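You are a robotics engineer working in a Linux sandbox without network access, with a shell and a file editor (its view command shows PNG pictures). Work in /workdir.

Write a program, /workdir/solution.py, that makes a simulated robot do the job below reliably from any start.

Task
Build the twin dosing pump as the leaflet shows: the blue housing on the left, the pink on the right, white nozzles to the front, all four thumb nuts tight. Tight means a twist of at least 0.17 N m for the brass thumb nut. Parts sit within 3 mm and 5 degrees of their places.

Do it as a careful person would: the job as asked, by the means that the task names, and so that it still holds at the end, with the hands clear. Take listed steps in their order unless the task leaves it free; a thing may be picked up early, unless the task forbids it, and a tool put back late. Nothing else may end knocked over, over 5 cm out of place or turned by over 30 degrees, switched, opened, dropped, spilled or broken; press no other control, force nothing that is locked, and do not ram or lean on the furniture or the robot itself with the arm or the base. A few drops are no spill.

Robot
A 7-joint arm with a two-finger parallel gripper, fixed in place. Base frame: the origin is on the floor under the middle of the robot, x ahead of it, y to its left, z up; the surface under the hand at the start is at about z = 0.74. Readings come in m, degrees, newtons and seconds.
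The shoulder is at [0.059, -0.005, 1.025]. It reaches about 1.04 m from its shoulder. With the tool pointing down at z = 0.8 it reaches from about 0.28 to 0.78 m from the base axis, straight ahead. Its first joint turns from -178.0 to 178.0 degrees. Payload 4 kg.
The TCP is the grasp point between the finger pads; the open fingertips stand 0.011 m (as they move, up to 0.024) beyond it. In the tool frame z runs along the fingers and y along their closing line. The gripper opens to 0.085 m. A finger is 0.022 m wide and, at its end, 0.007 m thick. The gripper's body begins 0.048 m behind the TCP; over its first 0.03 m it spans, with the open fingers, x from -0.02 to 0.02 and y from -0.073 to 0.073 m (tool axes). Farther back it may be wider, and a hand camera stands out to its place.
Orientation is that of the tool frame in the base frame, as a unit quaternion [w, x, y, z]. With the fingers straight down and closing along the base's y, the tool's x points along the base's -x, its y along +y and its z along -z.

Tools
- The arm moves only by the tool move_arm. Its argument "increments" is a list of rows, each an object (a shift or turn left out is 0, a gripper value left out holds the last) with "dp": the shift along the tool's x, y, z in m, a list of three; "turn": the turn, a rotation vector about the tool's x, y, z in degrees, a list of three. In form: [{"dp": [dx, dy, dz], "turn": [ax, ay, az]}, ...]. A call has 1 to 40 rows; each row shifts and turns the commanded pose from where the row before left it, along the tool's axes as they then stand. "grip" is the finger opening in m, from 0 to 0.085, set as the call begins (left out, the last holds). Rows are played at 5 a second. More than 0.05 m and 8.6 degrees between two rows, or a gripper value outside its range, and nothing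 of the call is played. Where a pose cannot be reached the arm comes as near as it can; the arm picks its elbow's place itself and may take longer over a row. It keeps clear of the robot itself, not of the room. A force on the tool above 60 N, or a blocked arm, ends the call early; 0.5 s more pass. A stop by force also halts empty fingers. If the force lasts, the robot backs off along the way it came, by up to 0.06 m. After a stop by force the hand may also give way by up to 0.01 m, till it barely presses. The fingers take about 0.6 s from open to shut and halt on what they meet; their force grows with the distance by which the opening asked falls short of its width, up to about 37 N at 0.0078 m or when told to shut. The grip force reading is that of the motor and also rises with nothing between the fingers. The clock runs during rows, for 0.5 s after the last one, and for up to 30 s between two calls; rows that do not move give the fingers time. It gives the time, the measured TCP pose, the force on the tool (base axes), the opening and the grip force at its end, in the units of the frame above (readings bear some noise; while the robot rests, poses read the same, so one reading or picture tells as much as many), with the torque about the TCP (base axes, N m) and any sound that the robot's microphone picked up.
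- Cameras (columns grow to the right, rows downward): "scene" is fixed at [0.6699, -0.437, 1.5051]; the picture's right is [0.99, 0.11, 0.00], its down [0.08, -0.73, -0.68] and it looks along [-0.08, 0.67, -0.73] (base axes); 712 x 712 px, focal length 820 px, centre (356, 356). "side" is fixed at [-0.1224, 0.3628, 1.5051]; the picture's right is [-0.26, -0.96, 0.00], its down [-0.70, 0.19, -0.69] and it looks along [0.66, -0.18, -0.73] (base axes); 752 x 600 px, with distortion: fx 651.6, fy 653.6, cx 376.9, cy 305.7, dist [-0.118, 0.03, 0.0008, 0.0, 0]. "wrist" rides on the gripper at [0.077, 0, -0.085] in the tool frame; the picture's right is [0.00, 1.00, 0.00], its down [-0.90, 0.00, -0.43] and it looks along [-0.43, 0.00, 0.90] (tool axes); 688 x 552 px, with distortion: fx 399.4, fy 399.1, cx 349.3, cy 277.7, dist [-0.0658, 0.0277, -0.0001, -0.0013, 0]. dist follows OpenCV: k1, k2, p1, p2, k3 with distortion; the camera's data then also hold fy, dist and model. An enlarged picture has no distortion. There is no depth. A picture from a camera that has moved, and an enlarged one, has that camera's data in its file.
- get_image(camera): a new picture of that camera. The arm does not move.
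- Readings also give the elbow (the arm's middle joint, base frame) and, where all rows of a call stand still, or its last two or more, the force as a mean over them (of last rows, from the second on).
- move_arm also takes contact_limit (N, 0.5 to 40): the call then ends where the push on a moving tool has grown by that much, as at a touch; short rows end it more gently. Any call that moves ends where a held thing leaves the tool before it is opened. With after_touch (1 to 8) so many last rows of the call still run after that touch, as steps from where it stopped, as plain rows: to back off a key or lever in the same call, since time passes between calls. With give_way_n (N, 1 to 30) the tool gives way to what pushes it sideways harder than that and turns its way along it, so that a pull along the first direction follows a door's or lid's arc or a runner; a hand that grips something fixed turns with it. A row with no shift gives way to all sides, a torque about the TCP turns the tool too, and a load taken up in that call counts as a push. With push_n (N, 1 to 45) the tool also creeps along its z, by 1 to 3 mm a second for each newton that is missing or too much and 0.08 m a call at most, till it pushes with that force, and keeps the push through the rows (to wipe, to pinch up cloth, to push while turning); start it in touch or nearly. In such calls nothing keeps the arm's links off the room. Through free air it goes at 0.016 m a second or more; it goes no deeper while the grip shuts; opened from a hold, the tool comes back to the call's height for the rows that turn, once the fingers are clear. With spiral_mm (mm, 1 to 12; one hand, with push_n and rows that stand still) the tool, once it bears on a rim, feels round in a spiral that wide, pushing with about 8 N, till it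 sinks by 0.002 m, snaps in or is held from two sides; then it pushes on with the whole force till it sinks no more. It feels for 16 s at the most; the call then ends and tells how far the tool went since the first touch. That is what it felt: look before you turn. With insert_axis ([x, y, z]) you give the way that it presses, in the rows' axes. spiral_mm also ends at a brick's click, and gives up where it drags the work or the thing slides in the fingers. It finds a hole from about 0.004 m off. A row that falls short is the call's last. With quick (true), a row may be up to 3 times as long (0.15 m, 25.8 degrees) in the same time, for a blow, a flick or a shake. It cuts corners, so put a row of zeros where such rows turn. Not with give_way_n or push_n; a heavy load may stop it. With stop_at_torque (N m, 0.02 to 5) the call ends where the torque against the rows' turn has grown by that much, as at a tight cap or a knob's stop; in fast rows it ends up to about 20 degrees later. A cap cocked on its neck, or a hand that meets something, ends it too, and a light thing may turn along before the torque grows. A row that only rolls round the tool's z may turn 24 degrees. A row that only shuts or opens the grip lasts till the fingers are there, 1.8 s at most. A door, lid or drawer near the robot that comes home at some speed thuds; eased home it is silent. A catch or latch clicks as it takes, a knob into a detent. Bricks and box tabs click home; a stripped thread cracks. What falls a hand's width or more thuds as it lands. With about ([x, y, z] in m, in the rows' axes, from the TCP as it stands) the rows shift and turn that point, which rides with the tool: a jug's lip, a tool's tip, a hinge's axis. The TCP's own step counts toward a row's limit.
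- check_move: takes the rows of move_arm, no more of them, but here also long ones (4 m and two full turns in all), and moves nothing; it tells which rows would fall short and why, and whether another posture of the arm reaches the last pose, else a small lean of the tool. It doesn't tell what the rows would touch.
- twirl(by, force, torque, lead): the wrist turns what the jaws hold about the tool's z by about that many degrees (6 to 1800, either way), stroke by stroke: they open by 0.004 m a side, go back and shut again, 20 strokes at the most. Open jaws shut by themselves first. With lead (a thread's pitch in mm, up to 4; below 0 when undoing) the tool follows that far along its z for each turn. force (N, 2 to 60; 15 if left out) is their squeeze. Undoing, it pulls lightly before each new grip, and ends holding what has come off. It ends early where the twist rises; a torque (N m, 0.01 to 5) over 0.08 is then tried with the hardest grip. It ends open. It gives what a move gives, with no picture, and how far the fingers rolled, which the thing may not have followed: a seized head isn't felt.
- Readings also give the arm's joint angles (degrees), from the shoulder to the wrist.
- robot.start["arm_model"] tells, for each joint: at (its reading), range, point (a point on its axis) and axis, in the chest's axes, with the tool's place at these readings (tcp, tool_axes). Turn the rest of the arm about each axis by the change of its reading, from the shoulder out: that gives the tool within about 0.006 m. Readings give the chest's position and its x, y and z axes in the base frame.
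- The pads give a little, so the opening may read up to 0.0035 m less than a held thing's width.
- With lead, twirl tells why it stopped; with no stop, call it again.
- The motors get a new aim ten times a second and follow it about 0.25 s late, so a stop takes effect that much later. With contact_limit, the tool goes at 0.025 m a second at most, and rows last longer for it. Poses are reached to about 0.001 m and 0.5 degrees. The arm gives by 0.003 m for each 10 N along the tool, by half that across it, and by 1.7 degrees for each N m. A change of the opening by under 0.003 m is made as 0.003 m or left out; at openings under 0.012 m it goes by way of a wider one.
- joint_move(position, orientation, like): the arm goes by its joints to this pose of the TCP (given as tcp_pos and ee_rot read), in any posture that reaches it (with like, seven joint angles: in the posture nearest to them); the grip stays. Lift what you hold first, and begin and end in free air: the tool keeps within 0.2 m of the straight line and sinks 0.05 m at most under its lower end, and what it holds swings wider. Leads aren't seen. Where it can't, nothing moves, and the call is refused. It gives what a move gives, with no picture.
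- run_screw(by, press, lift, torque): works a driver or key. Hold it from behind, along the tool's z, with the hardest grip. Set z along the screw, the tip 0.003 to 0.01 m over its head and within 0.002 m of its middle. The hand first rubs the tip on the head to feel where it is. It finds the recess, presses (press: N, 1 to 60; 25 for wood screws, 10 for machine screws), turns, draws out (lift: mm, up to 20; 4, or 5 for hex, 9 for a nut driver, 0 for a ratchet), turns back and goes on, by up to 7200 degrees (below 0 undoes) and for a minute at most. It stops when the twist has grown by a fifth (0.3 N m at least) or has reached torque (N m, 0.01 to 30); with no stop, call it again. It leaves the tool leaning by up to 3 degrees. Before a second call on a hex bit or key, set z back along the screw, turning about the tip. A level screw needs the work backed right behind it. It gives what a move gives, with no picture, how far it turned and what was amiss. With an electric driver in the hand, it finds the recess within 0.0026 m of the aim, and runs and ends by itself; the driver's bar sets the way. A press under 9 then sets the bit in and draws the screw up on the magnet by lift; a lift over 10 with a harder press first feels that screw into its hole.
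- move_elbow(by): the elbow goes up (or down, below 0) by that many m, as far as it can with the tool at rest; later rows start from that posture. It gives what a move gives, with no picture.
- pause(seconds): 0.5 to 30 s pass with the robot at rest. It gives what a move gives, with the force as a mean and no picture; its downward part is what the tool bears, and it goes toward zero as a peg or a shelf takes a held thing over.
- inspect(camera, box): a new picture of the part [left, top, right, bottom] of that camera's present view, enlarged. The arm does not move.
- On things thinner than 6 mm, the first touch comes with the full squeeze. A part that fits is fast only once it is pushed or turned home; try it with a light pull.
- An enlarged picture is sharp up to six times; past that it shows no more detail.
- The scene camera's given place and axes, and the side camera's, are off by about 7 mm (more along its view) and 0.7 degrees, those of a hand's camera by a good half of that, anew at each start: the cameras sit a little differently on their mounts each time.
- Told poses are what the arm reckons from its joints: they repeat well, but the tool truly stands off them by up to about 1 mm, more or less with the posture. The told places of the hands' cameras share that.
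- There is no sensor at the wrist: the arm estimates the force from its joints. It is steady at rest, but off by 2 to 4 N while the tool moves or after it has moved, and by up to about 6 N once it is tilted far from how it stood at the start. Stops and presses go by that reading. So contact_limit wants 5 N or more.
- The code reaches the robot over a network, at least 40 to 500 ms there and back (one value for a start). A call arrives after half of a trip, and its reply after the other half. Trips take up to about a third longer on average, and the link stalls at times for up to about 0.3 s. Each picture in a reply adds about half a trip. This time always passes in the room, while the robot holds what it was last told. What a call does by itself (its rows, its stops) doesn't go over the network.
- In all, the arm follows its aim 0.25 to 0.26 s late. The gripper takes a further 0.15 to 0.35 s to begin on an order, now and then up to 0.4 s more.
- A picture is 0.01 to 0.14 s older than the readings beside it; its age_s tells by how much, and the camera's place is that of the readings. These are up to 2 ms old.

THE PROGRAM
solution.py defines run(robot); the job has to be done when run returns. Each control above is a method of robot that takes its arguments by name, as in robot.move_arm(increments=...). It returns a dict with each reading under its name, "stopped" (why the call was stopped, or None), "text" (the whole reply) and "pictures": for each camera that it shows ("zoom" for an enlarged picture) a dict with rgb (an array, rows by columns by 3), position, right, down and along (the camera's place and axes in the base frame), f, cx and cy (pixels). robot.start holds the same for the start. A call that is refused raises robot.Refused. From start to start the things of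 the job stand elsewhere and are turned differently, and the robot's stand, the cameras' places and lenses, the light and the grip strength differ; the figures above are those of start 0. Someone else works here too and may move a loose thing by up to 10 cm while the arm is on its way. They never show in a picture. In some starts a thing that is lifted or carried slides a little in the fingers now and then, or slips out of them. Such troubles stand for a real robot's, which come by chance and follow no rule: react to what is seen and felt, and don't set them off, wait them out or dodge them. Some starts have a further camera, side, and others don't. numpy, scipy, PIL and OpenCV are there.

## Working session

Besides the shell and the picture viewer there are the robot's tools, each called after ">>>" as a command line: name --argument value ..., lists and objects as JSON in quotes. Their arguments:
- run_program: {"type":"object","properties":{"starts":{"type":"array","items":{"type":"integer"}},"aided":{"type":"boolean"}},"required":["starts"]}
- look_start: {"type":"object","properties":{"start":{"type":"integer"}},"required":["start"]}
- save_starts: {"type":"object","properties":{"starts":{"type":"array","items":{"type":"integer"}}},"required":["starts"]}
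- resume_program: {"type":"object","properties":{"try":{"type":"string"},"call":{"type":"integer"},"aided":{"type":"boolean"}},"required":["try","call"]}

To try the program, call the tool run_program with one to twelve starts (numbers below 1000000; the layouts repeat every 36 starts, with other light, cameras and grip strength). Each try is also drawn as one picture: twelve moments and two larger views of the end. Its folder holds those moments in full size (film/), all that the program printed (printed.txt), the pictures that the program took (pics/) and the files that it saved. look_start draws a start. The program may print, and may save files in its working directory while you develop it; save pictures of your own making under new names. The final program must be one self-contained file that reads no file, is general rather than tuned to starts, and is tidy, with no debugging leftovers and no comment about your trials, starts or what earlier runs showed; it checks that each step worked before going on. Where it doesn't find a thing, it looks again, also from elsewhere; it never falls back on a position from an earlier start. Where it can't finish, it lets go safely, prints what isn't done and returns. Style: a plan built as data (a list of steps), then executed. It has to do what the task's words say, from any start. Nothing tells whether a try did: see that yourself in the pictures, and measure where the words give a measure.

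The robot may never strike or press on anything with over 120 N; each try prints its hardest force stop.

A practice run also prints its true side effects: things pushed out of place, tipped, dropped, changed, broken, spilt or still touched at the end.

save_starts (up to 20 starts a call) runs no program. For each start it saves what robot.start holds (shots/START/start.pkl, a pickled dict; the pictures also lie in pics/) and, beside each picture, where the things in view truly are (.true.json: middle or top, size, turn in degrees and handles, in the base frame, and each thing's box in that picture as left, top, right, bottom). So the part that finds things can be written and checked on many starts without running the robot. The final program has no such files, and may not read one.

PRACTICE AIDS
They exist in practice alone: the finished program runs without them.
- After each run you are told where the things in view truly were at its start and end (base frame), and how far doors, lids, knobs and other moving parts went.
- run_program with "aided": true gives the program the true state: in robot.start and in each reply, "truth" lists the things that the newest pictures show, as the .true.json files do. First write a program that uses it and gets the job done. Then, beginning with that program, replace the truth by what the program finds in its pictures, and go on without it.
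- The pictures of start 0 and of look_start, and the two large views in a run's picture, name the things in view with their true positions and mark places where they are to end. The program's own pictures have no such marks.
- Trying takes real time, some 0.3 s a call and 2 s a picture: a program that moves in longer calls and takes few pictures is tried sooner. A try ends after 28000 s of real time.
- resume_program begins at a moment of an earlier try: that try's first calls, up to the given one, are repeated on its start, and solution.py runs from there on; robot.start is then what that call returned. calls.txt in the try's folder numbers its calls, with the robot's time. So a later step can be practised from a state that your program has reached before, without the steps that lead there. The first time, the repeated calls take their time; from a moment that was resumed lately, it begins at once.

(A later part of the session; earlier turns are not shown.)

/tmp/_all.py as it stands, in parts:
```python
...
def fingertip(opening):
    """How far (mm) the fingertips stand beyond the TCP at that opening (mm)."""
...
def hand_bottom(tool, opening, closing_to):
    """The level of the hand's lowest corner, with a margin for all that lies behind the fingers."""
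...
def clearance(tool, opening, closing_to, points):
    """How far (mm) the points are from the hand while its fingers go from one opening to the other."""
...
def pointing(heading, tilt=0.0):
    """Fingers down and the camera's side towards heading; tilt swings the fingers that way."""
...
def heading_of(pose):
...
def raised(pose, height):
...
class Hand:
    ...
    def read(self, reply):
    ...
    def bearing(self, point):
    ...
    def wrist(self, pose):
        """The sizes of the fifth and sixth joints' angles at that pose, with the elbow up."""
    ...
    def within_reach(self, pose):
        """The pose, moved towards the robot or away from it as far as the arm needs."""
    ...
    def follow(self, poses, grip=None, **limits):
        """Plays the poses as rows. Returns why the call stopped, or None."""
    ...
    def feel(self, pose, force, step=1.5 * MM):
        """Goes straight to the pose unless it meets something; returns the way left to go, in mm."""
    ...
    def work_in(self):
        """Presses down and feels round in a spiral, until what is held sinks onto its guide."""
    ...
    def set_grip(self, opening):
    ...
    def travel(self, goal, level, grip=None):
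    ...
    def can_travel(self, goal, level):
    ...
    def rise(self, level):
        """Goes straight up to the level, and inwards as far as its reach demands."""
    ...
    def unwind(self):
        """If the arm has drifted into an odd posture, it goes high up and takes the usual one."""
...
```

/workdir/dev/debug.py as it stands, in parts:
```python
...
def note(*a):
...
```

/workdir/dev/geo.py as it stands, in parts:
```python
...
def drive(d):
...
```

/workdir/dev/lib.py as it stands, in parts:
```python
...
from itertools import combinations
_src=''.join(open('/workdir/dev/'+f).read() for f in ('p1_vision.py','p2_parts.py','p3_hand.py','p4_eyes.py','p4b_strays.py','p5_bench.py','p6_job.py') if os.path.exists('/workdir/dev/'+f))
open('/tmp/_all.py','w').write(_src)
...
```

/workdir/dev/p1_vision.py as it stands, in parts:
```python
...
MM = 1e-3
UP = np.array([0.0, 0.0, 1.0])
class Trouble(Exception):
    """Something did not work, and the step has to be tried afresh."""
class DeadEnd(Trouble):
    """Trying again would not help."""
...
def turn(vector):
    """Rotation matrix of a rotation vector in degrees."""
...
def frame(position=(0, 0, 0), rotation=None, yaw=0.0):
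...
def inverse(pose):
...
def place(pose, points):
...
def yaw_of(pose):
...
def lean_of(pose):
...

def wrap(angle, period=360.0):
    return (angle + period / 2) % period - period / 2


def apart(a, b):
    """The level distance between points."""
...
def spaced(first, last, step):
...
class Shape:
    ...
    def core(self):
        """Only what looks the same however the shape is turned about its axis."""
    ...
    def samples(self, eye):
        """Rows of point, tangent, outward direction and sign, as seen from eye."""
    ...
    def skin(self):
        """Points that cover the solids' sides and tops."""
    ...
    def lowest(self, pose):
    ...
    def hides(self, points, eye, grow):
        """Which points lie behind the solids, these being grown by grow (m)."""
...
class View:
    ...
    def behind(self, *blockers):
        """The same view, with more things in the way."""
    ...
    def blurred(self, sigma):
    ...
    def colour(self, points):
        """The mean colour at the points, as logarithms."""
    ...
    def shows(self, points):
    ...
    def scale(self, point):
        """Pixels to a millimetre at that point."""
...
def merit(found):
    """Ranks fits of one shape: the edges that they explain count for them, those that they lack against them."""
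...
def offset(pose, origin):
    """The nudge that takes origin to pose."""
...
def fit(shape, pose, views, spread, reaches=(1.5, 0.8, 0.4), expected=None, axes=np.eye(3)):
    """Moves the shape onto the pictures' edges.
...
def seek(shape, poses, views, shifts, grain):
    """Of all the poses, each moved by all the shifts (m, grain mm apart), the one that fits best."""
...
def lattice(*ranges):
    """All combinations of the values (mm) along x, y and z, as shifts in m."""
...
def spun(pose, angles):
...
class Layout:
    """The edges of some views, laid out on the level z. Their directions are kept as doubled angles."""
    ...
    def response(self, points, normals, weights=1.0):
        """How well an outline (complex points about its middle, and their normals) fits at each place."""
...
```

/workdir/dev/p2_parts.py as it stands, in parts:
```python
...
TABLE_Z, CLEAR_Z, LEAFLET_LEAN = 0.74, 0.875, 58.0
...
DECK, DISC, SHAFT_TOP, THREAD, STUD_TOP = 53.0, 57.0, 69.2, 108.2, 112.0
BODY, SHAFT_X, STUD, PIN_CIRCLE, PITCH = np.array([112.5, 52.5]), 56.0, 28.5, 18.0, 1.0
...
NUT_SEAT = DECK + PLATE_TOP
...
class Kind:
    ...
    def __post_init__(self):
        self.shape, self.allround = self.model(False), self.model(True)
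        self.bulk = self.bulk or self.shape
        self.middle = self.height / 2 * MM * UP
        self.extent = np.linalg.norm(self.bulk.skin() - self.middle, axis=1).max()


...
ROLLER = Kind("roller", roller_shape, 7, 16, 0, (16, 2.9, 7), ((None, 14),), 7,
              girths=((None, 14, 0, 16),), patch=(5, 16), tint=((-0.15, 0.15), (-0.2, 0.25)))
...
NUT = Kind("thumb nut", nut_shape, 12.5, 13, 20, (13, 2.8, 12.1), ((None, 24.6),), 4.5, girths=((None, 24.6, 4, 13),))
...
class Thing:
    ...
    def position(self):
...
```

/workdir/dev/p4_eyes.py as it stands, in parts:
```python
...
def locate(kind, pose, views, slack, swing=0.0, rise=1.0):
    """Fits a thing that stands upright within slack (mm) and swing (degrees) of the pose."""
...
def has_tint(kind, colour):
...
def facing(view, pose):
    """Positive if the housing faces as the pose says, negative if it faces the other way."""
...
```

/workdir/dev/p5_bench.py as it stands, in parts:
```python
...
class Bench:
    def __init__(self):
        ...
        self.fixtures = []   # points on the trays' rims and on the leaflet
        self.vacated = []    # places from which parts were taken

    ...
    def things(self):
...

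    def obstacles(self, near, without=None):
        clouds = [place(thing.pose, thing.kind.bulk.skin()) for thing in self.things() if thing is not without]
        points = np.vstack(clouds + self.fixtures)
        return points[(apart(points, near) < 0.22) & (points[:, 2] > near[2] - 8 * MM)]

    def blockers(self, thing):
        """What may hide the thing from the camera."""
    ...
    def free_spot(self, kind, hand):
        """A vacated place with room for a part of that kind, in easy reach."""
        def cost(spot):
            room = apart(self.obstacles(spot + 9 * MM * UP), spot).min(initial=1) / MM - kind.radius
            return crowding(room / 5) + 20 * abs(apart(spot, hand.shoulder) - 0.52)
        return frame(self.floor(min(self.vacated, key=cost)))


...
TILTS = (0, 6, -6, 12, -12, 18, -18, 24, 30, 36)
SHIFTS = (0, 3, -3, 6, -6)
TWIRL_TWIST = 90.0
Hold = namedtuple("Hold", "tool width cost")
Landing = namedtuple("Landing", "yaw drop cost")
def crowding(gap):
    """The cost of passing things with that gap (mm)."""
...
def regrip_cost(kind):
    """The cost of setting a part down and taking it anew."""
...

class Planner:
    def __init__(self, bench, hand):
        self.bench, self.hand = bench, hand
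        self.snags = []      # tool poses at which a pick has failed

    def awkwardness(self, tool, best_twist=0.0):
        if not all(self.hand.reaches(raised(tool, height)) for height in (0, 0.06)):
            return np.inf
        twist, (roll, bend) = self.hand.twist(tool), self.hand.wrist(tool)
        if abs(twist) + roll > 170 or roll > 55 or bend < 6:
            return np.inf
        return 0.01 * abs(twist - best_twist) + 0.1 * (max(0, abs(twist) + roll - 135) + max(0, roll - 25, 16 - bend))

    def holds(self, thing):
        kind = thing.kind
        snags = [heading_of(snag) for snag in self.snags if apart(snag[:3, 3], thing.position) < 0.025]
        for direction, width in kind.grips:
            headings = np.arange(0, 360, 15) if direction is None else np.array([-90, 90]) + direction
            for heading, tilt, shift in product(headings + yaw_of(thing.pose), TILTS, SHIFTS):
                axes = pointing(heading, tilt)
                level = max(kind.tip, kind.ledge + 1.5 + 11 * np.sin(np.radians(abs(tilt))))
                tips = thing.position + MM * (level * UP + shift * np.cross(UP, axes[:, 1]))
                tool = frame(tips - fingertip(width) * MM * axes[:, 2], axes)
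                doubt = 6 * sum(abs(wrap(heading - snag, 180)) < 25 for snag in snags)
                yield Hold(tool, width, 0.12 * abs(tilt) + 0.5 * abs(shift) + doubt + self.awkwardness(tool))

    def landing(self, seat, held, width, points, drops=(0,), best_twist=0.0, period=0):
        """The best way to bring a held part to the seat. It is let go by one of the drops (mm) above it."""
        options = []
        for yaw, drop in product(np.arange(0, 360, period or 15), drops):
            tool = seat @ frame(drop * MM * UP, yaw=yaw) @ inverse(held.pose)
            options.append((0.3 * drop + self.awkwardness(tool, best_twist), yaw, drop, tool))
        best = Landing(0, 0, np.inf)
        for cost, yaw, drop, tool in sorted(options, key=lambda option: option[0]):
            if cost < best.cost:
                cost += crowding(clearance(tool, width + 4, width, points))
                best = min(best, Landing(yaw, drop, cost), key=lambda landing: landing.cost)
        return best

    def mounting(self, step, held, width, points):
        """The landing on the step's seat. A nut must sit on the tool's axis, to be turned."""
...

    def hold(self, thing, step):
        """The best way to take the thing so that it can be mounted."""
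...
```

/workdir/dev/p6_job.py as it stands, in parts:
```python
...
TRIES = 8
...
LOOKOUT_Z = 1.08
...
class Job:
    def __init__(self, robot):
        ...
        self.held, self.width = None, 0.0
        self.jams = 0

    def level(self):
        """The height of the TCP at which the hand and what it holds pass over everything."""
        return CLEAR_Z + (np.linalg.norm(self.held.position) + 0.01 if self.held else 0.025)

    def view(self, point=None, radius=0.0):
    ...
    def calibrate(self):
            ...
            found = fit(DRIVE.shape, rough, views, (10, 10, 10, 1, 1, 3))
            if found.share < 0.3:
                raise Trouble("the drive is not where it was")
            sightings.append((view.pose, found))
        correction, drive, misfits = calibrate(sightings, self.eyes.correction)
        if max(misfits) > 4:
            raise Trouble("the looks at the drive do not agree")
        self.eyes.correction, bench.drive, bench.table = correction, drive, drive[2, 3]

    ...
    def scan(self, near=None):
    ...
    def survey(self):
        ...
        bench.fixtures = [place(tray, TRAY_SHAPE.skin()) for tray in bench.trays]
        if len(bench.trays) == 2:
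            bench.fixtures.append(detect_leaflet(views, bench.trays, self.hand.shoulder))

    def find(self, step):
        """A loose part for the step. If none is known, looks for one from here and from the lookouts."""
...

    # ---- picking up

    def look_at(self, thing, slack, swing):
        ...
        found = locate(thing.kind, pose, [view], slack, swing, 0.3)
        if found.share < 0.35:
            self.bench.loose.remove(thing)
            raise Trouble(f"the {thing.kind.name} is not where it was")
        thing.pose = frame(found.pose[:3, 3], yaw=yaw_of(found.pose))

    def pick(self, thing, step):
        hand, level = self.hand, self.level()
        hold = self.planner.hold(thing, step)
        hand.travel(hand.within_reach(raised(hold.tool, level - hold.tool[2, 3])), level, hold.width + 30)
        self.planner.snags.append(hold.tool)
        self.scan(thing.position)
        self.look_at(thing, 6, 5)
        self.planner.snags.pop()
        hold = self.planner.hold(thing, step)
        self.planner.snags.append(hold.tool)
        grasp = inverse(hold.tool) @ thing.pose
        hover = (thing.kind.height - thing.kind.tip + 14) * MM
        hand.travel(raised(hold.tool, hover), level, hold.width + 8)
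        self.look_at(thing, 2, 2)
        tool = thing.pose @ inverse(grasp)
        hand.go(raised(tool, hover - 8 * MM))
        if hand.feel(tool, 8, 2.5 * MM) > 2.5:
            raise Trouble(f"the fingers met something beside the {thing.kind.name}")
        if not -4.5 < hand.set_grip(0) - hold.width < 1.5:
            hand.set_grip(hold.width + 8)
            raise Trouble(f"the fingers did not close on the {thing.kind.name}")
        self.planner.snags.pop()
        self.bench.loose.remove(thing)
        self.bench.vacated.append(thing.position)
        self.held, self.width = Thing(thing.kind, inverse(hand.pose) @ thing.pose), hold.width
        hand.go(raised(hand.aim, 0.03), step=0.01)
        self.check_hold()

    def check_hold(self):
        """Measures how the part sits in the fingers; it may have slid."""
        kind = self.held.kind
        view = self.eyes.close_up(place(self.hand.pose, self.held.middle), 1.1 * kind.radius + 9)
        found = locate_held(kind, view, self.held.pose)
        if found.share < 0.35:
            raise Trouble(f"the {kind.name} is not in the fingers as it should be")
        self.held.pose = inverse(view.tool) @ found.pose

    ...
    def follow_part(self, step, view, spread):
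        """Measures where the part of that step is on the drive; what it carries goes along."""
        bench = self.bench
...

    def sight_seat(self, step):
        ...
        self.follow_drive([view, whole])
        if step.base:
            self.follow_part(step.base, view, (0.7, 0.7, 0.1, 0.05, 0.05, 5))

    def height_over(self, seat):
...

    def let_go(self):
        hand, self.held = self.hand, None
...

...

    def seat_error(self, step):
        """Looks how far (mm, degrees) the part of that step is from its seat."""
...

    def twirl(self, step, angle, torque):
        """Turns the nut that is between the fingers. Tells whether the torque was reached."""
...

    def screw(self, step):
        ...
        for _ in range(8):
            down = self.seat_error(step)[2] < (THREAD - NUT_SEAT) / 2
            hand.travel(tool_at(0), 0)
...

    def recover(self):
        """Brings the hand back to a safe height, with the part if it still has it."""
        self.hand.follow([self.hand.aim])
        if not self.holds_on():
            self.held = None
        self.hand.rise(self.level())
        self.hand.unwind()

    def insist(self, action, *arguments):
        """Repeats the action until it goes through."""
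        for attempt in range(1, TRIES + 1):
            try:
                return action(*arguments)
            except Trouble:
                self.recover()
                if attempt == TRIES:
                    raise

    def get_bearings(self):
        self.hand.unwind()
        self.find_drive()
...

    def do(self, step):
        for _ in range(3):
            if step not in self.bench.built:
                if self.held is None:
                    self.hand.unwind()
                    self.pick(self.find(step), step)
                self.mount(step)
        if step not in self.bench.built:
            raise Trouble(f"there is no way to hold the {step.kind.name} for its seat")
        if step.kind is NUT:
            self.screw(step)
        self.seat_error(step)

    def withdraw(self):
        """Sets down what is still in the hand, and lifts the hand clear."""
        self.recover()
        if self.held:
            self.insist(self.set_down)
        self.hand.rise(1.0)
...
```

View /workdir/dev/m2.png

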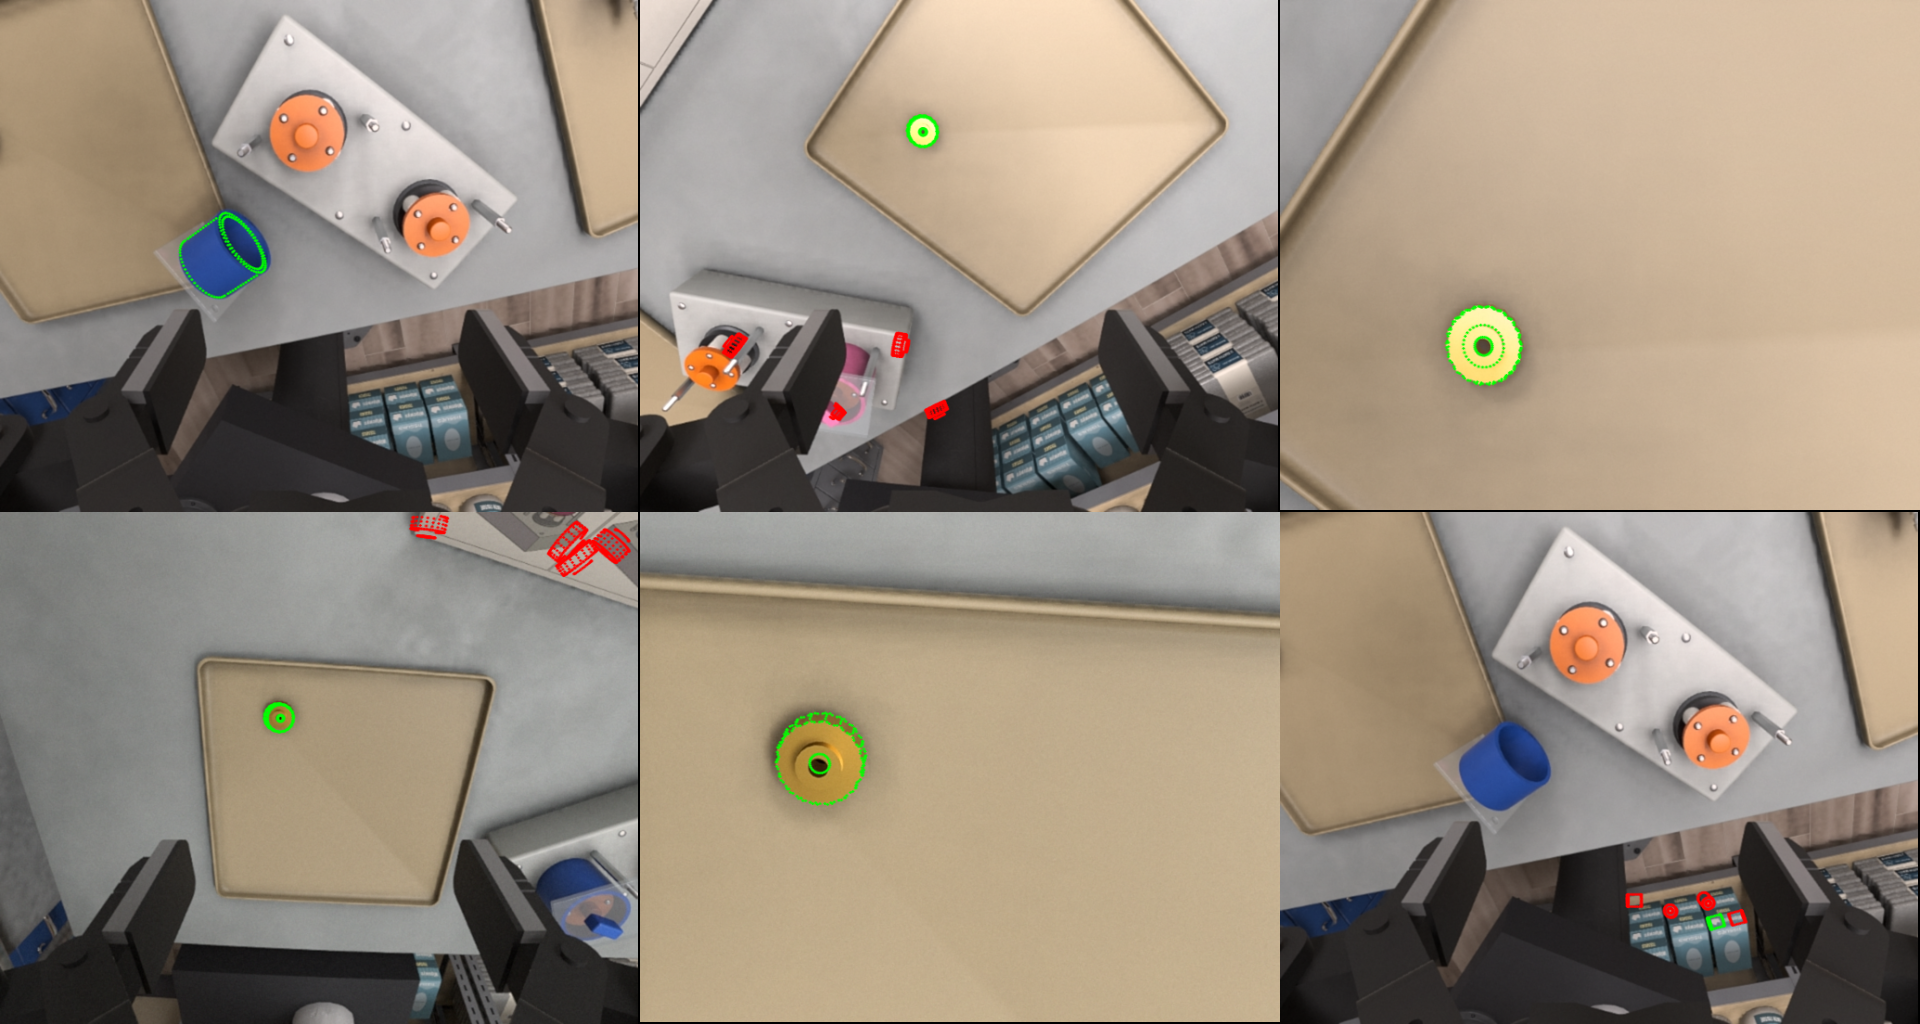

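```bash
cd /workdir/dev && cat > p4b_strays.py <<'EOF'


# ---------------------------------------------------------------- parts that lie anyhow

TILE = 100.0
ATTITUDES = [turn([0, 0, 137.5 * i]) @ turn([0, np.degrees(np.arccos(1 - 2 * i / 199)), 0]) for i in range(200)]
Guess = namedtuple("Guess", "score pose spot")


def stray_guesses(view, kind, spot, half):
    """For each attitude, where the part fits best if it lies on the spot's level, within half (mm) of it."""
    eye, pixel, guesses = view.pose[:3, 3], MM / view.scale(spot), []
    step = max(kind.rings[-1] * MM / 9, pixel)
    border = int(1.5 * kind.extent / step)
    layout = Layout([view.blurred(0.35 * step / pixel)], spot, half * MM + border * step, spot[2], step)

    def cast(points):
        """Where the points appear on that level, as complex numbers about the spot."""
        return (eye - spot + (points - eye) * (spot[2] - eye[2]) / (points[:, 2:] - eye[2])) @ [1, 1j, 0]

    for axes in ATTITUDES:
        pose = frame(-axes @ kind.middle, axes)
        nearer = -kind.shape.lowest(pose) / (eye[2] - spot[2])
        pose[:3, 3] += spot + nearer * (eye - spot)
        local_eye = place(inverse(pose), eye)
        rows = kind.core.samples(local_eye)
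        rows = rows[~kind.core.hides(rows[:, :3], local_eye, -0.15 * MM)]
        points = cast(place(pose, rows[:, :3]))
        along = cast(place(pose, rows[:, :3] + 0.1 * MM * rows[:, 3:6])) - points
        points, along = (values[np.abs(along) > 0.02 * MM] for values in (points, along))
        normals = 1j * along / np.abs(along)
        # Each direction of edge gets the same say, or any straight line would pass for a disc seen edge on.
        alike = np.exp(3 * np.outer(normals ** 2, normals.conj() ** 2).real).sum(1)
        _, score, _, index = cv2.minMaxLoc(layout.response(points, normals, 1 / alike)[border:-border, border:-border])
        there = np.append(layout.corner + (np.array(index) + border) * step, spot[2])
        pose[:3, 3] += (there - spot) * (1 - nearer)
        guesses.append(Guess(score, pose, np.append(place(pose, kind.middle)[:2], spot[2])))
    return sorted(guesses, key=lambda guess: -guess.score)


def detect_strays(view, kind, spots):
    """Where the view may show the part lying, on the tiles round those spots; the likeliest first."""
    guesses = [guess for spot in spots for guess in stray_guesses(view, kind, spot, 0.56 * TILE)]
    inside, distinct = 0.8 * (kind.core.skin() - kind.middle) + kind.middle, []
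    for guess in sorted(guesses, key=lambda guess: -guess.score):
        if guess.score > 0.35 and all(np.linalg.norm(guess.spot - other.spot) > 0.018 for other in distinct):
            distinct.append(guess)
    return [guess for guess in distinct if view.shows(place(guess.pose, kind.middle[None]))
            and has_tint(kind, view.colour(place(guess.pose, inside)))]


def fit_stray(kind, pose, views):
    reaches = [reach for reach in (4, 2.5) if reach < kind.radius / 4] + [1.5, 0.8, 0.4]
    return fit(kind.allround, pose, views, (6, 6, 6, 8, 8, 8), reaches)


def stray_fits(view, kind, spot):
    """The ways in which a part that lies at the spot explains an enlarged view, the best first."""
    poses, grain = [], kind.rings[-1] / 12
    flip = frame(sum(kind.core.cylinders[0][2:4]) * UP, FLIP)
    for guess in stray_guesses(view, kind, spot, 6 + kind.radius / 2):
        if len(poses) < 8 and all(guess.pose[:3, 2] @ pose[:3, 2] < np.cos(np.radians(20)) for pose in poses):
            poses += [guess.pose, guess.pose @ flip]
    angles, near = np.arange(0, min(kind.period, 180) or 1, 5), lattice(*[(-grain, 0, grain)] * 2, [0])
    poses = [fit(kind.core, pose, [view], (6, 6, 6, 8, 8, 8), (3 * grain, 1.5 * grain)).pose for pose in poses]
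    fits = [fit_stray(kind, seek(kind.allround, spun(pose, angles), [view], near, grain), [view]) for pose in poses]
    return sorted(fits, key=merit, reverse=True)


def triangulate(kind, spot, views):
    """The fit that explains all the views best. Each offers some, and the others settle how far away they are."""
    fits = []
    for view in views:
        for found in stray_fits(view, kind, spot)[:3]:
            ray = found.pose[:3, 3] - view.pose[:3, 3]
            shifts = np.outer(spaced(-25, 25, 1) * MM, ray / np.linalg.norm(ray))
            fits.append(fit_stray(kind, seek(kind.allround, [found.pose], views, shifts, 1), views))
    return max(fits, key=merit)
EOF
python3 - <<'EOF'
def sub(f, a, b, n=1):
    s=open(f).read()
    assert s.count(a)==n, (f, a, s.count(a))
    open(f,'w').write(s.replace(a,b))
sub('p2_parts.py','''        self.bulk = self.bulk or self.shape
''','''        self.core, self.bulk = self.allround.core(), self.bulk or self.shape
''')
sub('p1_vision.py','''def wrap(angle''','''def upright(pose):
    return frame(pose[:3, 3], yaw=yaw_of(pose))


def wrap(angle''')
f='p5_bench.py'
sub(f,"self.vacated = []    # places from which parts were taken","self.spots = []      # places where a part may be set down, if there is room")
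sub(f,'''    def obstacles(self, near, without=None):''','''    def is_standing(self, thing):
        return lean_of(thing.pose) < 5 and abs(thing.position - self.floor(thing.position))[2] < 2.5 * MM

    def is_seated(self, pose, step):
        """Whether a part at that pose is in the step's seat. A nut may be anywhere on its thread."""
        error = offset(pose, self.seat(step))
        if step.kind is NUT:
            error[2] -= np.clip(error[2], 0, THREAD - NUT_SEAT)
        return np.linalg.norm(error[:3]) < 2.8 and lean_of(pose) < 5

    def tiles(self, view):
        """The middles of tiles on the floor and on the drive that cover what the view shows."""
        eye, along, steps = view.pose[:3, 3], view.pose[:3, 2], TILE * np.arange(-4, 5)
        middle = eye + along * (self.table - eye[2]) / along[2]
        spots = [self.floor(middle + shift) for shift in lattice(steps, steps, [0])]
        spots += list(place(self.drive, lattice((-SHAFT_X, SHAFT_X), [0], (DECK, 82, NUT_SEAT))))
        return [spot for spot in spots if view.shows(spot[None]) and np.linalg.norm(spot - eye) < 0.5]

    def obstacles(self, near, without=None, within=0.22):''')
sub(f,"(apart(points, near) < 0.22)","(apart(points, near) < within)")
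sub(f,'''        """A vacated place with room for a part of that kind, in easy reach."""''','''        """A place with room for a part of that kind, in easy reach."""''')
sub(f,"return crowding(room / 5) + 20","return crowding(room / 12) + 20")
sub(f,"min(self.vacated, key=cost)","min(self.spots, key=cost)")
s=open(f).read()
a=s.index('class Planner:'); b=s.index('    def hold(self, thing, step):')
s=s[:a]+'''class Planner:
    def __init__(self, bench, hand):
        self.bench, self.hand = bench, hand
        self.snags = []      # tool poses at which something has failed in this step

    def awkwardness(self, tool, best_twist=0.0, most_roll=55.0):
        """The cost of that pose of the tool to the arm. Poses like those that have failed cost more."""
        if not all(self.hand.reaches(raised(tool, height)) for height in (0, 0.06)):
            return np.inf
        twist, (roll, bend) = self.hand.twist(tool), self.hand.wrist(tool)
        if abs(twist) + roll > 170 or roll > most_roll or bend < 6:
            return np.inf
        failures = sum(apart(snag[:3, 3], tool[:3, 3]) < 0.03 and abs(snag[:3, 1] @ tool[:3, 1]) > 0.9
                       and snag[:3, 2] @ tool[:3, 2] > 0.96 for snag in self.snags)
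        strain = max(0, abs(twist) + roll - 135) + max(0, roll - 25, 16 - bend)
        return 0.01 * abs(twist - best_twist) + 0.1 * strain + 6 * failures

    # ---- parts that stand upright

    def holds(self, thing):
        kind = thing.kind
        for direction, width in kind.grips:
            headings = np.arange(0, 360, 15) if direction is None else np.array([-90, 90]) + direction
            for heading, tilt, shift in product(headings + yaw_of(thing.pose), TILTS, SHIFTS):
                axes = pointing(heading, tilt)
                level = max(kind.tip, kind.ledge + 1.5 + 11 * np.sin(np.radians(abs(tilt))))
                tips = thing.position + MM * (level * UP + shift * np.cross(UP, axes[:, 1]))
                tool = frame(tips - fingertip(width) * MM * axes[:, 2], axes)
                yield Hold(tool, width, 0.12 * abs(tilt) + 0.5 * abs(shift) + self.awkwardness(tool))

    def mounting(self, step, held, width, points):
        """The best way to bring the held part to its seat. A roller may be let go above it, to slide down its pin."""
        kind, seat = step.kind, self.bench.seat(step)
        off_axis = lean_of(held.pose) < 176 or np.linalg.norm(held.position[:2]) > 2.5 * MM
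        if kind is NUT and off_axis:
            return Landing(0, 0, np.inf)
        options = []
        for yaw, drop in product(np.arange(0, 360, kind.period if kind.period > 45 else 15),
                                 (0, 4, 7, 10.5) if kind is ROLLER else (0,)):
            tool = seat @ frame(drop * MM * UP, yaw=yaw) @ inverse(held.pose)
            options.append((tool, Landing(yaw, drop, 0.3 * drop + self.awkwardness(tool, TWIRL_TWIST * (kind is NUT)))))
        best = Landing(0, 0, np.inf)
        for tool, landing in sorted(options, key=lambda option: option[1].cost):
            if landing.cost < best.cost:
                cost = landing.cost + crowding(clearance(tool, width + 4, width, points))
                best = min(best, landing._replace(cost=cost), key=lambda each: each.cost)
        return best

'''+s[b:]+'''
    # ---- parts that lie anyhow

    def stray_holds(self, thing):
        """The closing line crosses the part's axis and is about level; the hand tilts about it."""
        level_direction = np.degrees(np.arctan2(-thing.pose[2, 0], thing.pose[2, 1]))
        for direction, width, low, high in thing.kind.girths:
            for angle in np.arange(0, 360, 20) + level_direction if direction is None else (direction, direction + 180):
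                closing = thing.pose[:3, :3] @ turn([0, 0, angle])[:, 0]
                if abs(closing[2]) > 0.65:
                    continue
                ahead = np.cross(UP, closing) / np.linalg.norm(closing[:2])
                for tilt in STRAY_TILTS:
                    axes = np.column_stack([ahead, closing, np.cross(ahead, closing)]) @ turn([0, tilt, 0])
                    for level, shift, depth in product(spaced(low + 1.8, high - 1.8, 4), (-7, -3.5, 0, 3.5, 7), (3, 8)):
                        pad = axes @ [shift, 0, fingertip(width) - depth]
                        tool = frame(place(thing.pose, level * MM * UP) - pad * MM, axes)
                        margin = 0.3 * abs(shift) - 0.5 * depth + 4 + 0.3 * abs(level - (low + high) / 2)
                        yield Hold(tool, width, 0.04 * abs(tilt) + 10 * abs(closing[2]) + margin)

    @staticmethod
    def release(held, width):
        """How the tool stands over a spot on the floor to let go of a part as upright as can be, and the cost."""
        best, wanted = Hold(None, width, np.inf), tilt_for_upright(held.pose)
        for tilt in sorted([np.clip(wanted, -55, 70), *range(-55, 71, 5)], key=lambda tilt: abs(wrap(tilt - wanted))):
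            cost = LEAN_COST * abs(wrap(tilt - wanted))
            if cost < best.cost:
                tool = frame(rotation=pointing(0, tilt))
                part = Thing(held.kind, tool @ held.pose)
                bottom = held.kind.bulk.lowest(part.pose)
                fall = max(0.0, bottom - hand_bottom(tool, width + 10, width) + 1.2 * MM)
                tool[:3, 3] = -part.middle[0], -part.middle[1], fall - bottom
                cost += 0.04 * abs(tilt) + 0.25 * (fall / MM) ** 2
                best = min(best, Hold(tool, width, cost), key=lambda each: each.cost)
        return best

    def setting_down(self, held, width):
        """The pose of the tool at which the held part is set down on a free spot."""
        spot, over = self.bench.free_spot(held.kind, self.hand), self.release(held, width).tool
        points = self.bench.obstacles(spot[:3, 3] + 9 * MM * UP, within=0.33)
        # A part that is left on its side lies across the arm, where the hand can lean either way.
        across = 0.1 * (lean_of(over @ held.pose) > 45)
        tools = [pose @ over for pose in spun(spot, range(0, 360, 15))]
        costs = [self.awkwardness(tool, most_roll=STRAY_ROLL) + across * abs(abs(self.hand.twist(tool)) - 90)
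                 + crowding(clearance(tool, width + 10, width, points)) for tool in tools]
        for index in np.argsort(costs)[:6]:
            if self.hand.can_travel(tools[index], CLEAR_Z):
                return tools[index]
        raise Trouble(f"there is no place to set down the {held.kind.name}")

    def stray_hold(self, thing):
        """The best way to take a part that lies anyhow, so that it can be set down more upright."""
        kind, floor = thing.kind, self.bench.floor(thing.position)
        floor[2] = max(floor[2], kind.bulk.lowest(thing.pose) - MM)
        around = self.bench.obstacles(floor + 9 * MM * UP, within=0.33)
        body = np.vstack([place(pose, kind.bulk.skin()) for pose in spun(thing.pose, (0, 180))])
        options = []
        for hold in self.stray_holds(thing):
            if hand_bottom(hold.tool, hold.width + 10, hold.width) > floor[2] + 1.2 * MM:
                held = Thing(kind, inverse(hold.tool) @ thing.pose)
                wanted = tilt_for_upright(held.pose)
                options.append((hold.cost + LEAN_COST * max(0, wanted - 70, -55 - wanted), hold, held))
        best = Hold(None, 0, np.inf)
        for least, (tool, width, cost), held in sorted(options, key=lambda option: option[0]):
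            if least >= best.cost:
                break
            cost += self.awkwardness(tool, most_roll=STRAY_ROLL)
            if cost < best.cost:
                cost += self.release(held, width).cost
            if cost < best.cost and clearance(tool, width + 10, width + 4, body) > 0.5:
                cost += crowding(clearance(tool, width + 10, width, around))
                if cost < best.cost and self.hand.can_travel(tool, CLEAR_Z):
                    best = Hold(tool, width, cost)
        if best.tool is None:
            raise DeadEnd(f"the {kind.name} lies out of reach")
        return best
'''
s=s.replace('''TWIRL_TWIST = 90.0
''','''STRAY_TILTS = range(-48, 61, 6)
TWIRL_TWIST, STRAY_ROLL, LEAN_COST = 90.0, 80.0, 0.4
''').replace('''class Planner:''','''def tilt_for_upright(held):
    """The tilt of the tool at which a part with that pose in it stands upright."""
    return float(np.degrees(np.arctan2(held[0, 2], -held[2, 2])))


class Planner:''')
open(f,'w').write(s)

f='p6_job.py'
s=open(f).read()
def rep(a,b,new):
    global s
    i=s.index(a); j=s.index(b,i); s=s[:i]+new+s[j:]
def sub1(a,b):
    global s
    assert s.count(a)==1,(a,s.count(a)); s=s.replace(a,b)
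sub1('''        self.jams = 0

    def level''','''        self.stray = None    # where the part of this step was lost, until it stands upright again
        self.jams = 0

    def level''')
sub1('''        return CLEAR_Z + (np.linalg.norm(self.held.position) + 0.01 if self.held else 0.025)
''','''        return CLEAR_Z + max(0.025, np.linalg.norm(self.held.middle) + self.held.kind.extent if self.held else 0)
''')
sub1('''        if len(bench.trays) == 2:''','''        bench.spots = [tray[:3, 3] for tray in bench.trays]
        if len(bench.trays) == 2:''')
rep('    def find(self, step):','    # ---- picking up','''    def lookouts_from(self, point):
        """All the lookouts, those that are nearest to the point first."""
        poses = [self.lookout(self.bench.drive[:3, 3], *lookout) for lookout in LOOKOUTS + FAR_LOOKOUTS]
        return sorted(poses, key=lambda pose: apart(place(pose, [0, 0, 0.3]), point))

    def find(self, step):
        """A loose part for the step. If none is known, looks for one from the lookouts."""
        bench, start = self.bench, self.hand.pose[:3, 3]
        lookouts = self.lookouts_from(start)
        while not any(thing.kind is step.kind for thing in bench.loose):
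            if not lookouts:
                self.stray = start
                raise Trouble(f"no {step.kind.name} was found standing")
            self.hand.travel(lookouts.pop(0), LOOKOUT_Z, WIDE_OPEN)
            self.scan()
        return min((thing for thing in bench.loose if thing.kind is step.kind),
                   key=lambda thing: apart(thing.position, bench.seat(step)[:3, 3]))

    # ---- a part that was lost

    def stray_view(self, thing):
        return self.view(thing.middle, 1.1 * thing.kind.extent / MM + 14).behind(*self.bench.blockers(thing))

    def examine(self, thing, spot, first):
        """Adds views from two sides to the first, to measure how the thing lies. Tells whether it is there."""
        kind, views = thing.kind, [first]
        for twist in (-75, 75):
            station = self.eyes.station(spot, self.hand.bearing(spot) + twist, -10, 0.27)
            self.hand.travel(station, self.level())
            views.append(self.stray_view(thing))
        found = triangulate(kind, spot, views)
        thing.pose = found.pose
        if kind.period == 360 and sum(facing(view, found.pose) for view in views) < 0:
            thing.pose = found.pose @ frame(yaw=180)
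        note("examine", kind.name, f"{found.share:.2f}/{found.count}", thing.position * 1e3, round(lean_of(thing.pose)), thing.pose[:3, 2])
        return found.share > 0.5 and not self.bench.is_known(thing)

    def search(self, kind):
        """Looks for a part that may lie anyhow: round the place where it was lost, and then from the lookouts."""
        bench, near = self.bench, self.bench.floor(self.stray)
        for station in [self.eyes.station(near, self.hand.bearing(near), 8, 0.32)] + self.lookouts_from(near):
            self.hand.travel(station, self.level(), WIDE_OPEN)
            view, leads = self.view(), []
            guesses = detect_strays(view, kind, bench.tiles(view))
            guesses = [guess for guess in guesses if not bench.is_known(Thing(kind, guess.pose))]
            for guess in sorted(guesses, key=lambda guess: apart(guess.spot, near) - 2 * guess.score)[:6]:
                close = self.stray_view(Thing(kind, guess.pose))
                found = stray_fits(close, kind, guess.spot)[0]
                note("  lead", round(guess.score, 2), guess.spot * 1e3, f"{found.share:.2f}/{found.count}", round(lean_of(found.pose)))
                if found.share > 0.5 and found.count > 40:
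                    leads.append((found, guess.spot, close))
            for found, spot, close in sorted(leads, key=lambda lead: -merit(lead[0]))[:3]:
                thing = Thing(kind, found.pose)
                if self.examine(thing, spot, close):
                    return thing
        raise DeadEnd(f"no {kind.name} was found")

    def retrieve(self, step):
        """Finds the lost part and turns it upright, by halves if need be, unless it has landed well."""
        hand, bench = self.hand, self.bench
        for _ in range(TRIES):
            if self.held:
                self.set_down()
            hand.unwind()
            thing = self.search(step.kind)
            if step.kind is ROLLER and lean_of(thing.pose) > 90:
                thing.pose = thing.pose @ frame(2 * ROLLER.middle, FLIP)
            self.stray = thing.middle
            if bench.is_seated(thing.pose, step):
                bench.built[step] = inverse(bench.drive) @ upright(thing.pose)
            elif bench.is_standing(thing):
                bench.loose.append(Thing(step.kind, upright(thing.pose)))
            else:
                hold = self.planner.stray_hold(thing)
                self.planner.snags.append(hold.tool)
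                hand.travel(raised(hold.tool, 2 * step.kind.extent), self.level(), hold.width + 10)
                self.take(thing, hold.tool, hold.width)
                continue
            self.stray = None
            return
        raise DeadEnd(f"the {step.kind.name} could not be stood upright")

''')
rep('    def pick(self, thing, step):','    def check_hold(self):','''    def pick(self, thing, step):
        hand, planner, level = self.hand, self.planner, self.level()
        hold = planner.hold(thing, step)
        planner.snags.append(hold.tool)
        hand.travel(hand.within_reach(raised(hold.tool, level - hold.tool[2, 3])), level, hold.width + 30)
        self.scan(thing.position)
        self.look_at(thing, 6, 5)
        planner.snags.pop()
        hold = planner.hold(thing, step)
        planner.snags.append(hold.tool)
        grasp = inverse(hold.tool) @ thing.pose
        hover = (thing.kind.height - thing.kind.tip + 14) * MM
        hand.travel(raised(hold.tool, hover), level, hold.width + 8)
        self.look_at(thing, 2, 2)
        tool = thing.pose @ inverse(grasp)
        hand.go(raised(tool, hover - 8 * MM))
        self.take(thing, tool, hold.width)
        self.check_hold()

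    def take(self, thing, tool, width):
        """Feels down to that pose of the tool, closes the fingers on the thing, and lifts it."""
        hand = self.hand
        opening = hand.opening
        if hand.feel(tool, 8, 2.5 * MM) > 2.5:
            raise Trouble(f"the fingers met something beside the {thing.kind.name}")
        if not -4.5 < hand.set_grip(0) - width < 1.5:
            hand.set_grip(opening)
            raise Trouble(f"the fingers did not close on the {thing.kind.name}")
        self.planner.snags.pop()
        if thing in self.bench.loose:
            self.bench.loose.remove(thing)
            self.bench.spots.append(thing.position)
        self.held, self.width, self.jams = Thing(thing.kind, inverse(hand.pose) @ thing.pose), width, 0
        hand.go(raised(hand.aim, 0.03), step=0.01)

''')
sub1('''        if found.share < 0.35:
            raise Trouble(f"the {kind.name} is not in the fingers''','''        if found.share < 0.35:
            self.jams += 1
            raise Trouble(f"the {kind.name} is not in the fingers''')
rep('    def let_go(self):','    def seat_error(self','''    def let_go(self, room=4.0):
        hand, self.held = self.hand, None
        hand.set_grip(self.width + room)
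        hand.go(raised(hand.aim, 0.03), step=0.01)
        hand.go(raised(hand.aim, 0.01), max(60, self.width + 20))

    def set_down(self):
        """Puts the held part on a free spot, as upright as the hand can."""
        hand, held = self.hand, self.held
        tool = self.planner.setting_down(held, self.width)
        self.planner.snags.append(tool)
        hand.travel(raised(tool, 12 * MM), self.level())
        self.planner.snags.pop()
        hand.feel(raised(tool, -12 * MM), 6)
        thing = Thing(held.kind, hand.pose @ held.pose)
        note("release", round(lean_of(thing.pose)), round(self.hand.twist(tool)), offset(hand.pose, tool)[2].round(1), hand.joints)
        if self.stray is None and self.holds_on():
            self.bench.loose.append(Thing(held.kind, upright(thing.pose)))
        else:
            self.stray = thing.middle
        self.let_go(10)

    def mount(self, step):
        hand, bench = self.hand, self.bench
        landing = self.planner.mounting(step, self.held, self.width, bench.obstacles(bench.seat(step)[:3, 3]))
        if landing.cost > regrip_cost(step.kind) or self.jams >= 2:
            return self.set_down()
        rest = THREAD - NUT_SEAT if step.kind is NUT else landing.drop

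        def tool_at(height):
            return bench.seat(step) @ frame(height * MM * UP, yaw=landing.yaw) @ inverse(self.held.pose)

        def is_on():
            return self.height_over(bench.seat(step)) < rest + min(3, (step.entry - rest) / 2)

        above = tool_at((CLEAR_Z - bench.seat(step)[2, 3]) / MM)
        back = turn([0, 0, heading_of(above)])[:, 0] * (30 + 0.7 * step.kind.radius) * MM
        self.planner.snags.append(above)
        hand.travel(hand.within_reach(frame(above[:3, 3] - back, above[:3, :3])), self.level())
        self.check_hold()
        self.sight_seat(step)
        hand.travel(tool_at(step.entry + 6), above[2, 3])
        self.check_hold()
        hand.go(tool_at(step.entry + 3))
        hand.feel(tool_at(landing.drop or rest - 1.5), 13)
        note("landed", step.name, landing, round(self.height_over(bench.seat(step)) - rest, 2), hand.reply["force"])
        if self.holds_on() and not is_on():
            hand.work_in()
            note("WORKED IN", round(self.height_over(bench.seat(step)) - rest, 2), hand.reply["stopped"])
        if not (self.holds_on() and is_on()):
            self.jams += 1
            raise Trouble(f"the {step.name} did not go on")
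        bench.built[step] = inverse(bench.drive) @ raised(bench.seat(step), (rest - landing.drop) * MM)
        if step.kind is NUT:
            self.twirl(step, 150, SNUG)
        else:
            self.let_go()

''')
rep('    def seat_error(self','    def twirl(self','''    def check_seat(self, step):
        """Looks whether the part of that step is in its seat, and returns how high (mm) it is above it."""
        bench = self.bench
        part = Thing(step.kind, bench.drive @ bench.built[step])
        view = self.view(part.middle, 1.2 * step.kind.radius + 7)
        if step.kind is NUT:
            bench.built[step] = inverse(bench.drive) @ locate(NUT, part.pose, [view], 1.5, 10, 0.5).pose
        seen = self.follow_part(step, view, (0.5, 0.5, 2, 0.1, 0.1, 6))
        pose = bench.drive @ bench.built[step]
        note("seat", step.name, offset(pose, bench.seat(step)))
        if not (seen and bench.is_seated(pose, step)):
            del bench.built[step]
            self.stray = part.middle
            raise Trouble(f"the {step.name} is not in its seat")
        return offset(pose, bench.seat(step))[2]

''')
sub1('''        """Measures where the part of that step is on the drive; what it carries goes along."""''','''        """Measures where the step's part is on the drive; what it carries goes along. Tells whether it was seen."""''')
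sub1('''        if found.share < 0.3:
            raise Trouble(f"the {step.name} is not in its place")
        change = inverse(bench.drive) @ frame(found.pose[:3, 3], yaw=yaw_of(found.pose)) @ inverse(bench.built[step])
        for other in steps:
            bench.built[other] = change @ bench.built[other]
''','''        if found.share < 0.4:
            return False
        change = inverse(bench.drive) @ upright(found.pose) @ inverse(bench.built[step])
        for other in steps:
            bench.built[other] = change @ bench.built[other]
        return True
''')
sub1('''        if step.base:
            self.follow_part(step.base, view, (0.7, 0.7, 0.1, 0.05, 0.05, 5))
''','''        if step.base and not self.follow_part(step.base, view, (0.7, 0.7, 0.1, 0.05, 0.05, 5)):
            raise Trouble(f"the {step.base.name} cannot be made out")
''')
sub1("down = self.seat_error(step)[2] <","down = self.check_seat(step) <")
rep('    def recover(self):','    def get_bearings','''    def recover(self):
        """Brings the hand back to a safe height, with the part if it still has it."""
        hand = self.hand
        hand.follow([hand.aim])
        if self.held and not self.holds_on():
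            self.held, self.stray = None, place(hand.pose, self.held.middle)
        hand.rise(self.level())
        hand.unwind()

    def insist(self, action, *arguments):
        """Repeats the action until it goes through."""
        for attempt in range(1, TRIES + 1):
            try:
                return action(*arguments)
            except Trouble as trouble:
                self.recover()
                if attempt == TRIES or isinstance(trouble, DeadEnd):
                    raise

''')
rep('    def do(self, step):','    def withdraw','''    def do(self, step):
        for _ in range(6):
            if self.stray is not None:
                self.retrieve(step)
            if step in self.bench.built:
                break
            if self.held is None:
                self.hand.unwind()
                self.pick(self.find(step), step)
            self.mount(step)
        else:
            raise DeadEnd(f"there is no way to hold the {step.kind.name} for its seat")
        if step.kind is NUT:
            self.screw(step)
        self.check_seat(step)
        self.planner.snags.clear()

''')
s=s.replace("frame(found.pose[:3, 3], yaw=yaw_of(found.pose))","upright(found.pose)")
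open(f,'w').write(s)
sub('p5_bench.py','''    def is_standing(self''','''    def is_known(self, thing):
        return any(other.kind is thing.kind and np.linalg.norm(other.middle - thing.middle) < 0.9 * thing.kind.extent
                   for other in self.things())

    def is_standing(self''')
EOF
grep -n "def " p6_job.py | wc -l; python3 -c "from lib import *"
```

```text
40
```

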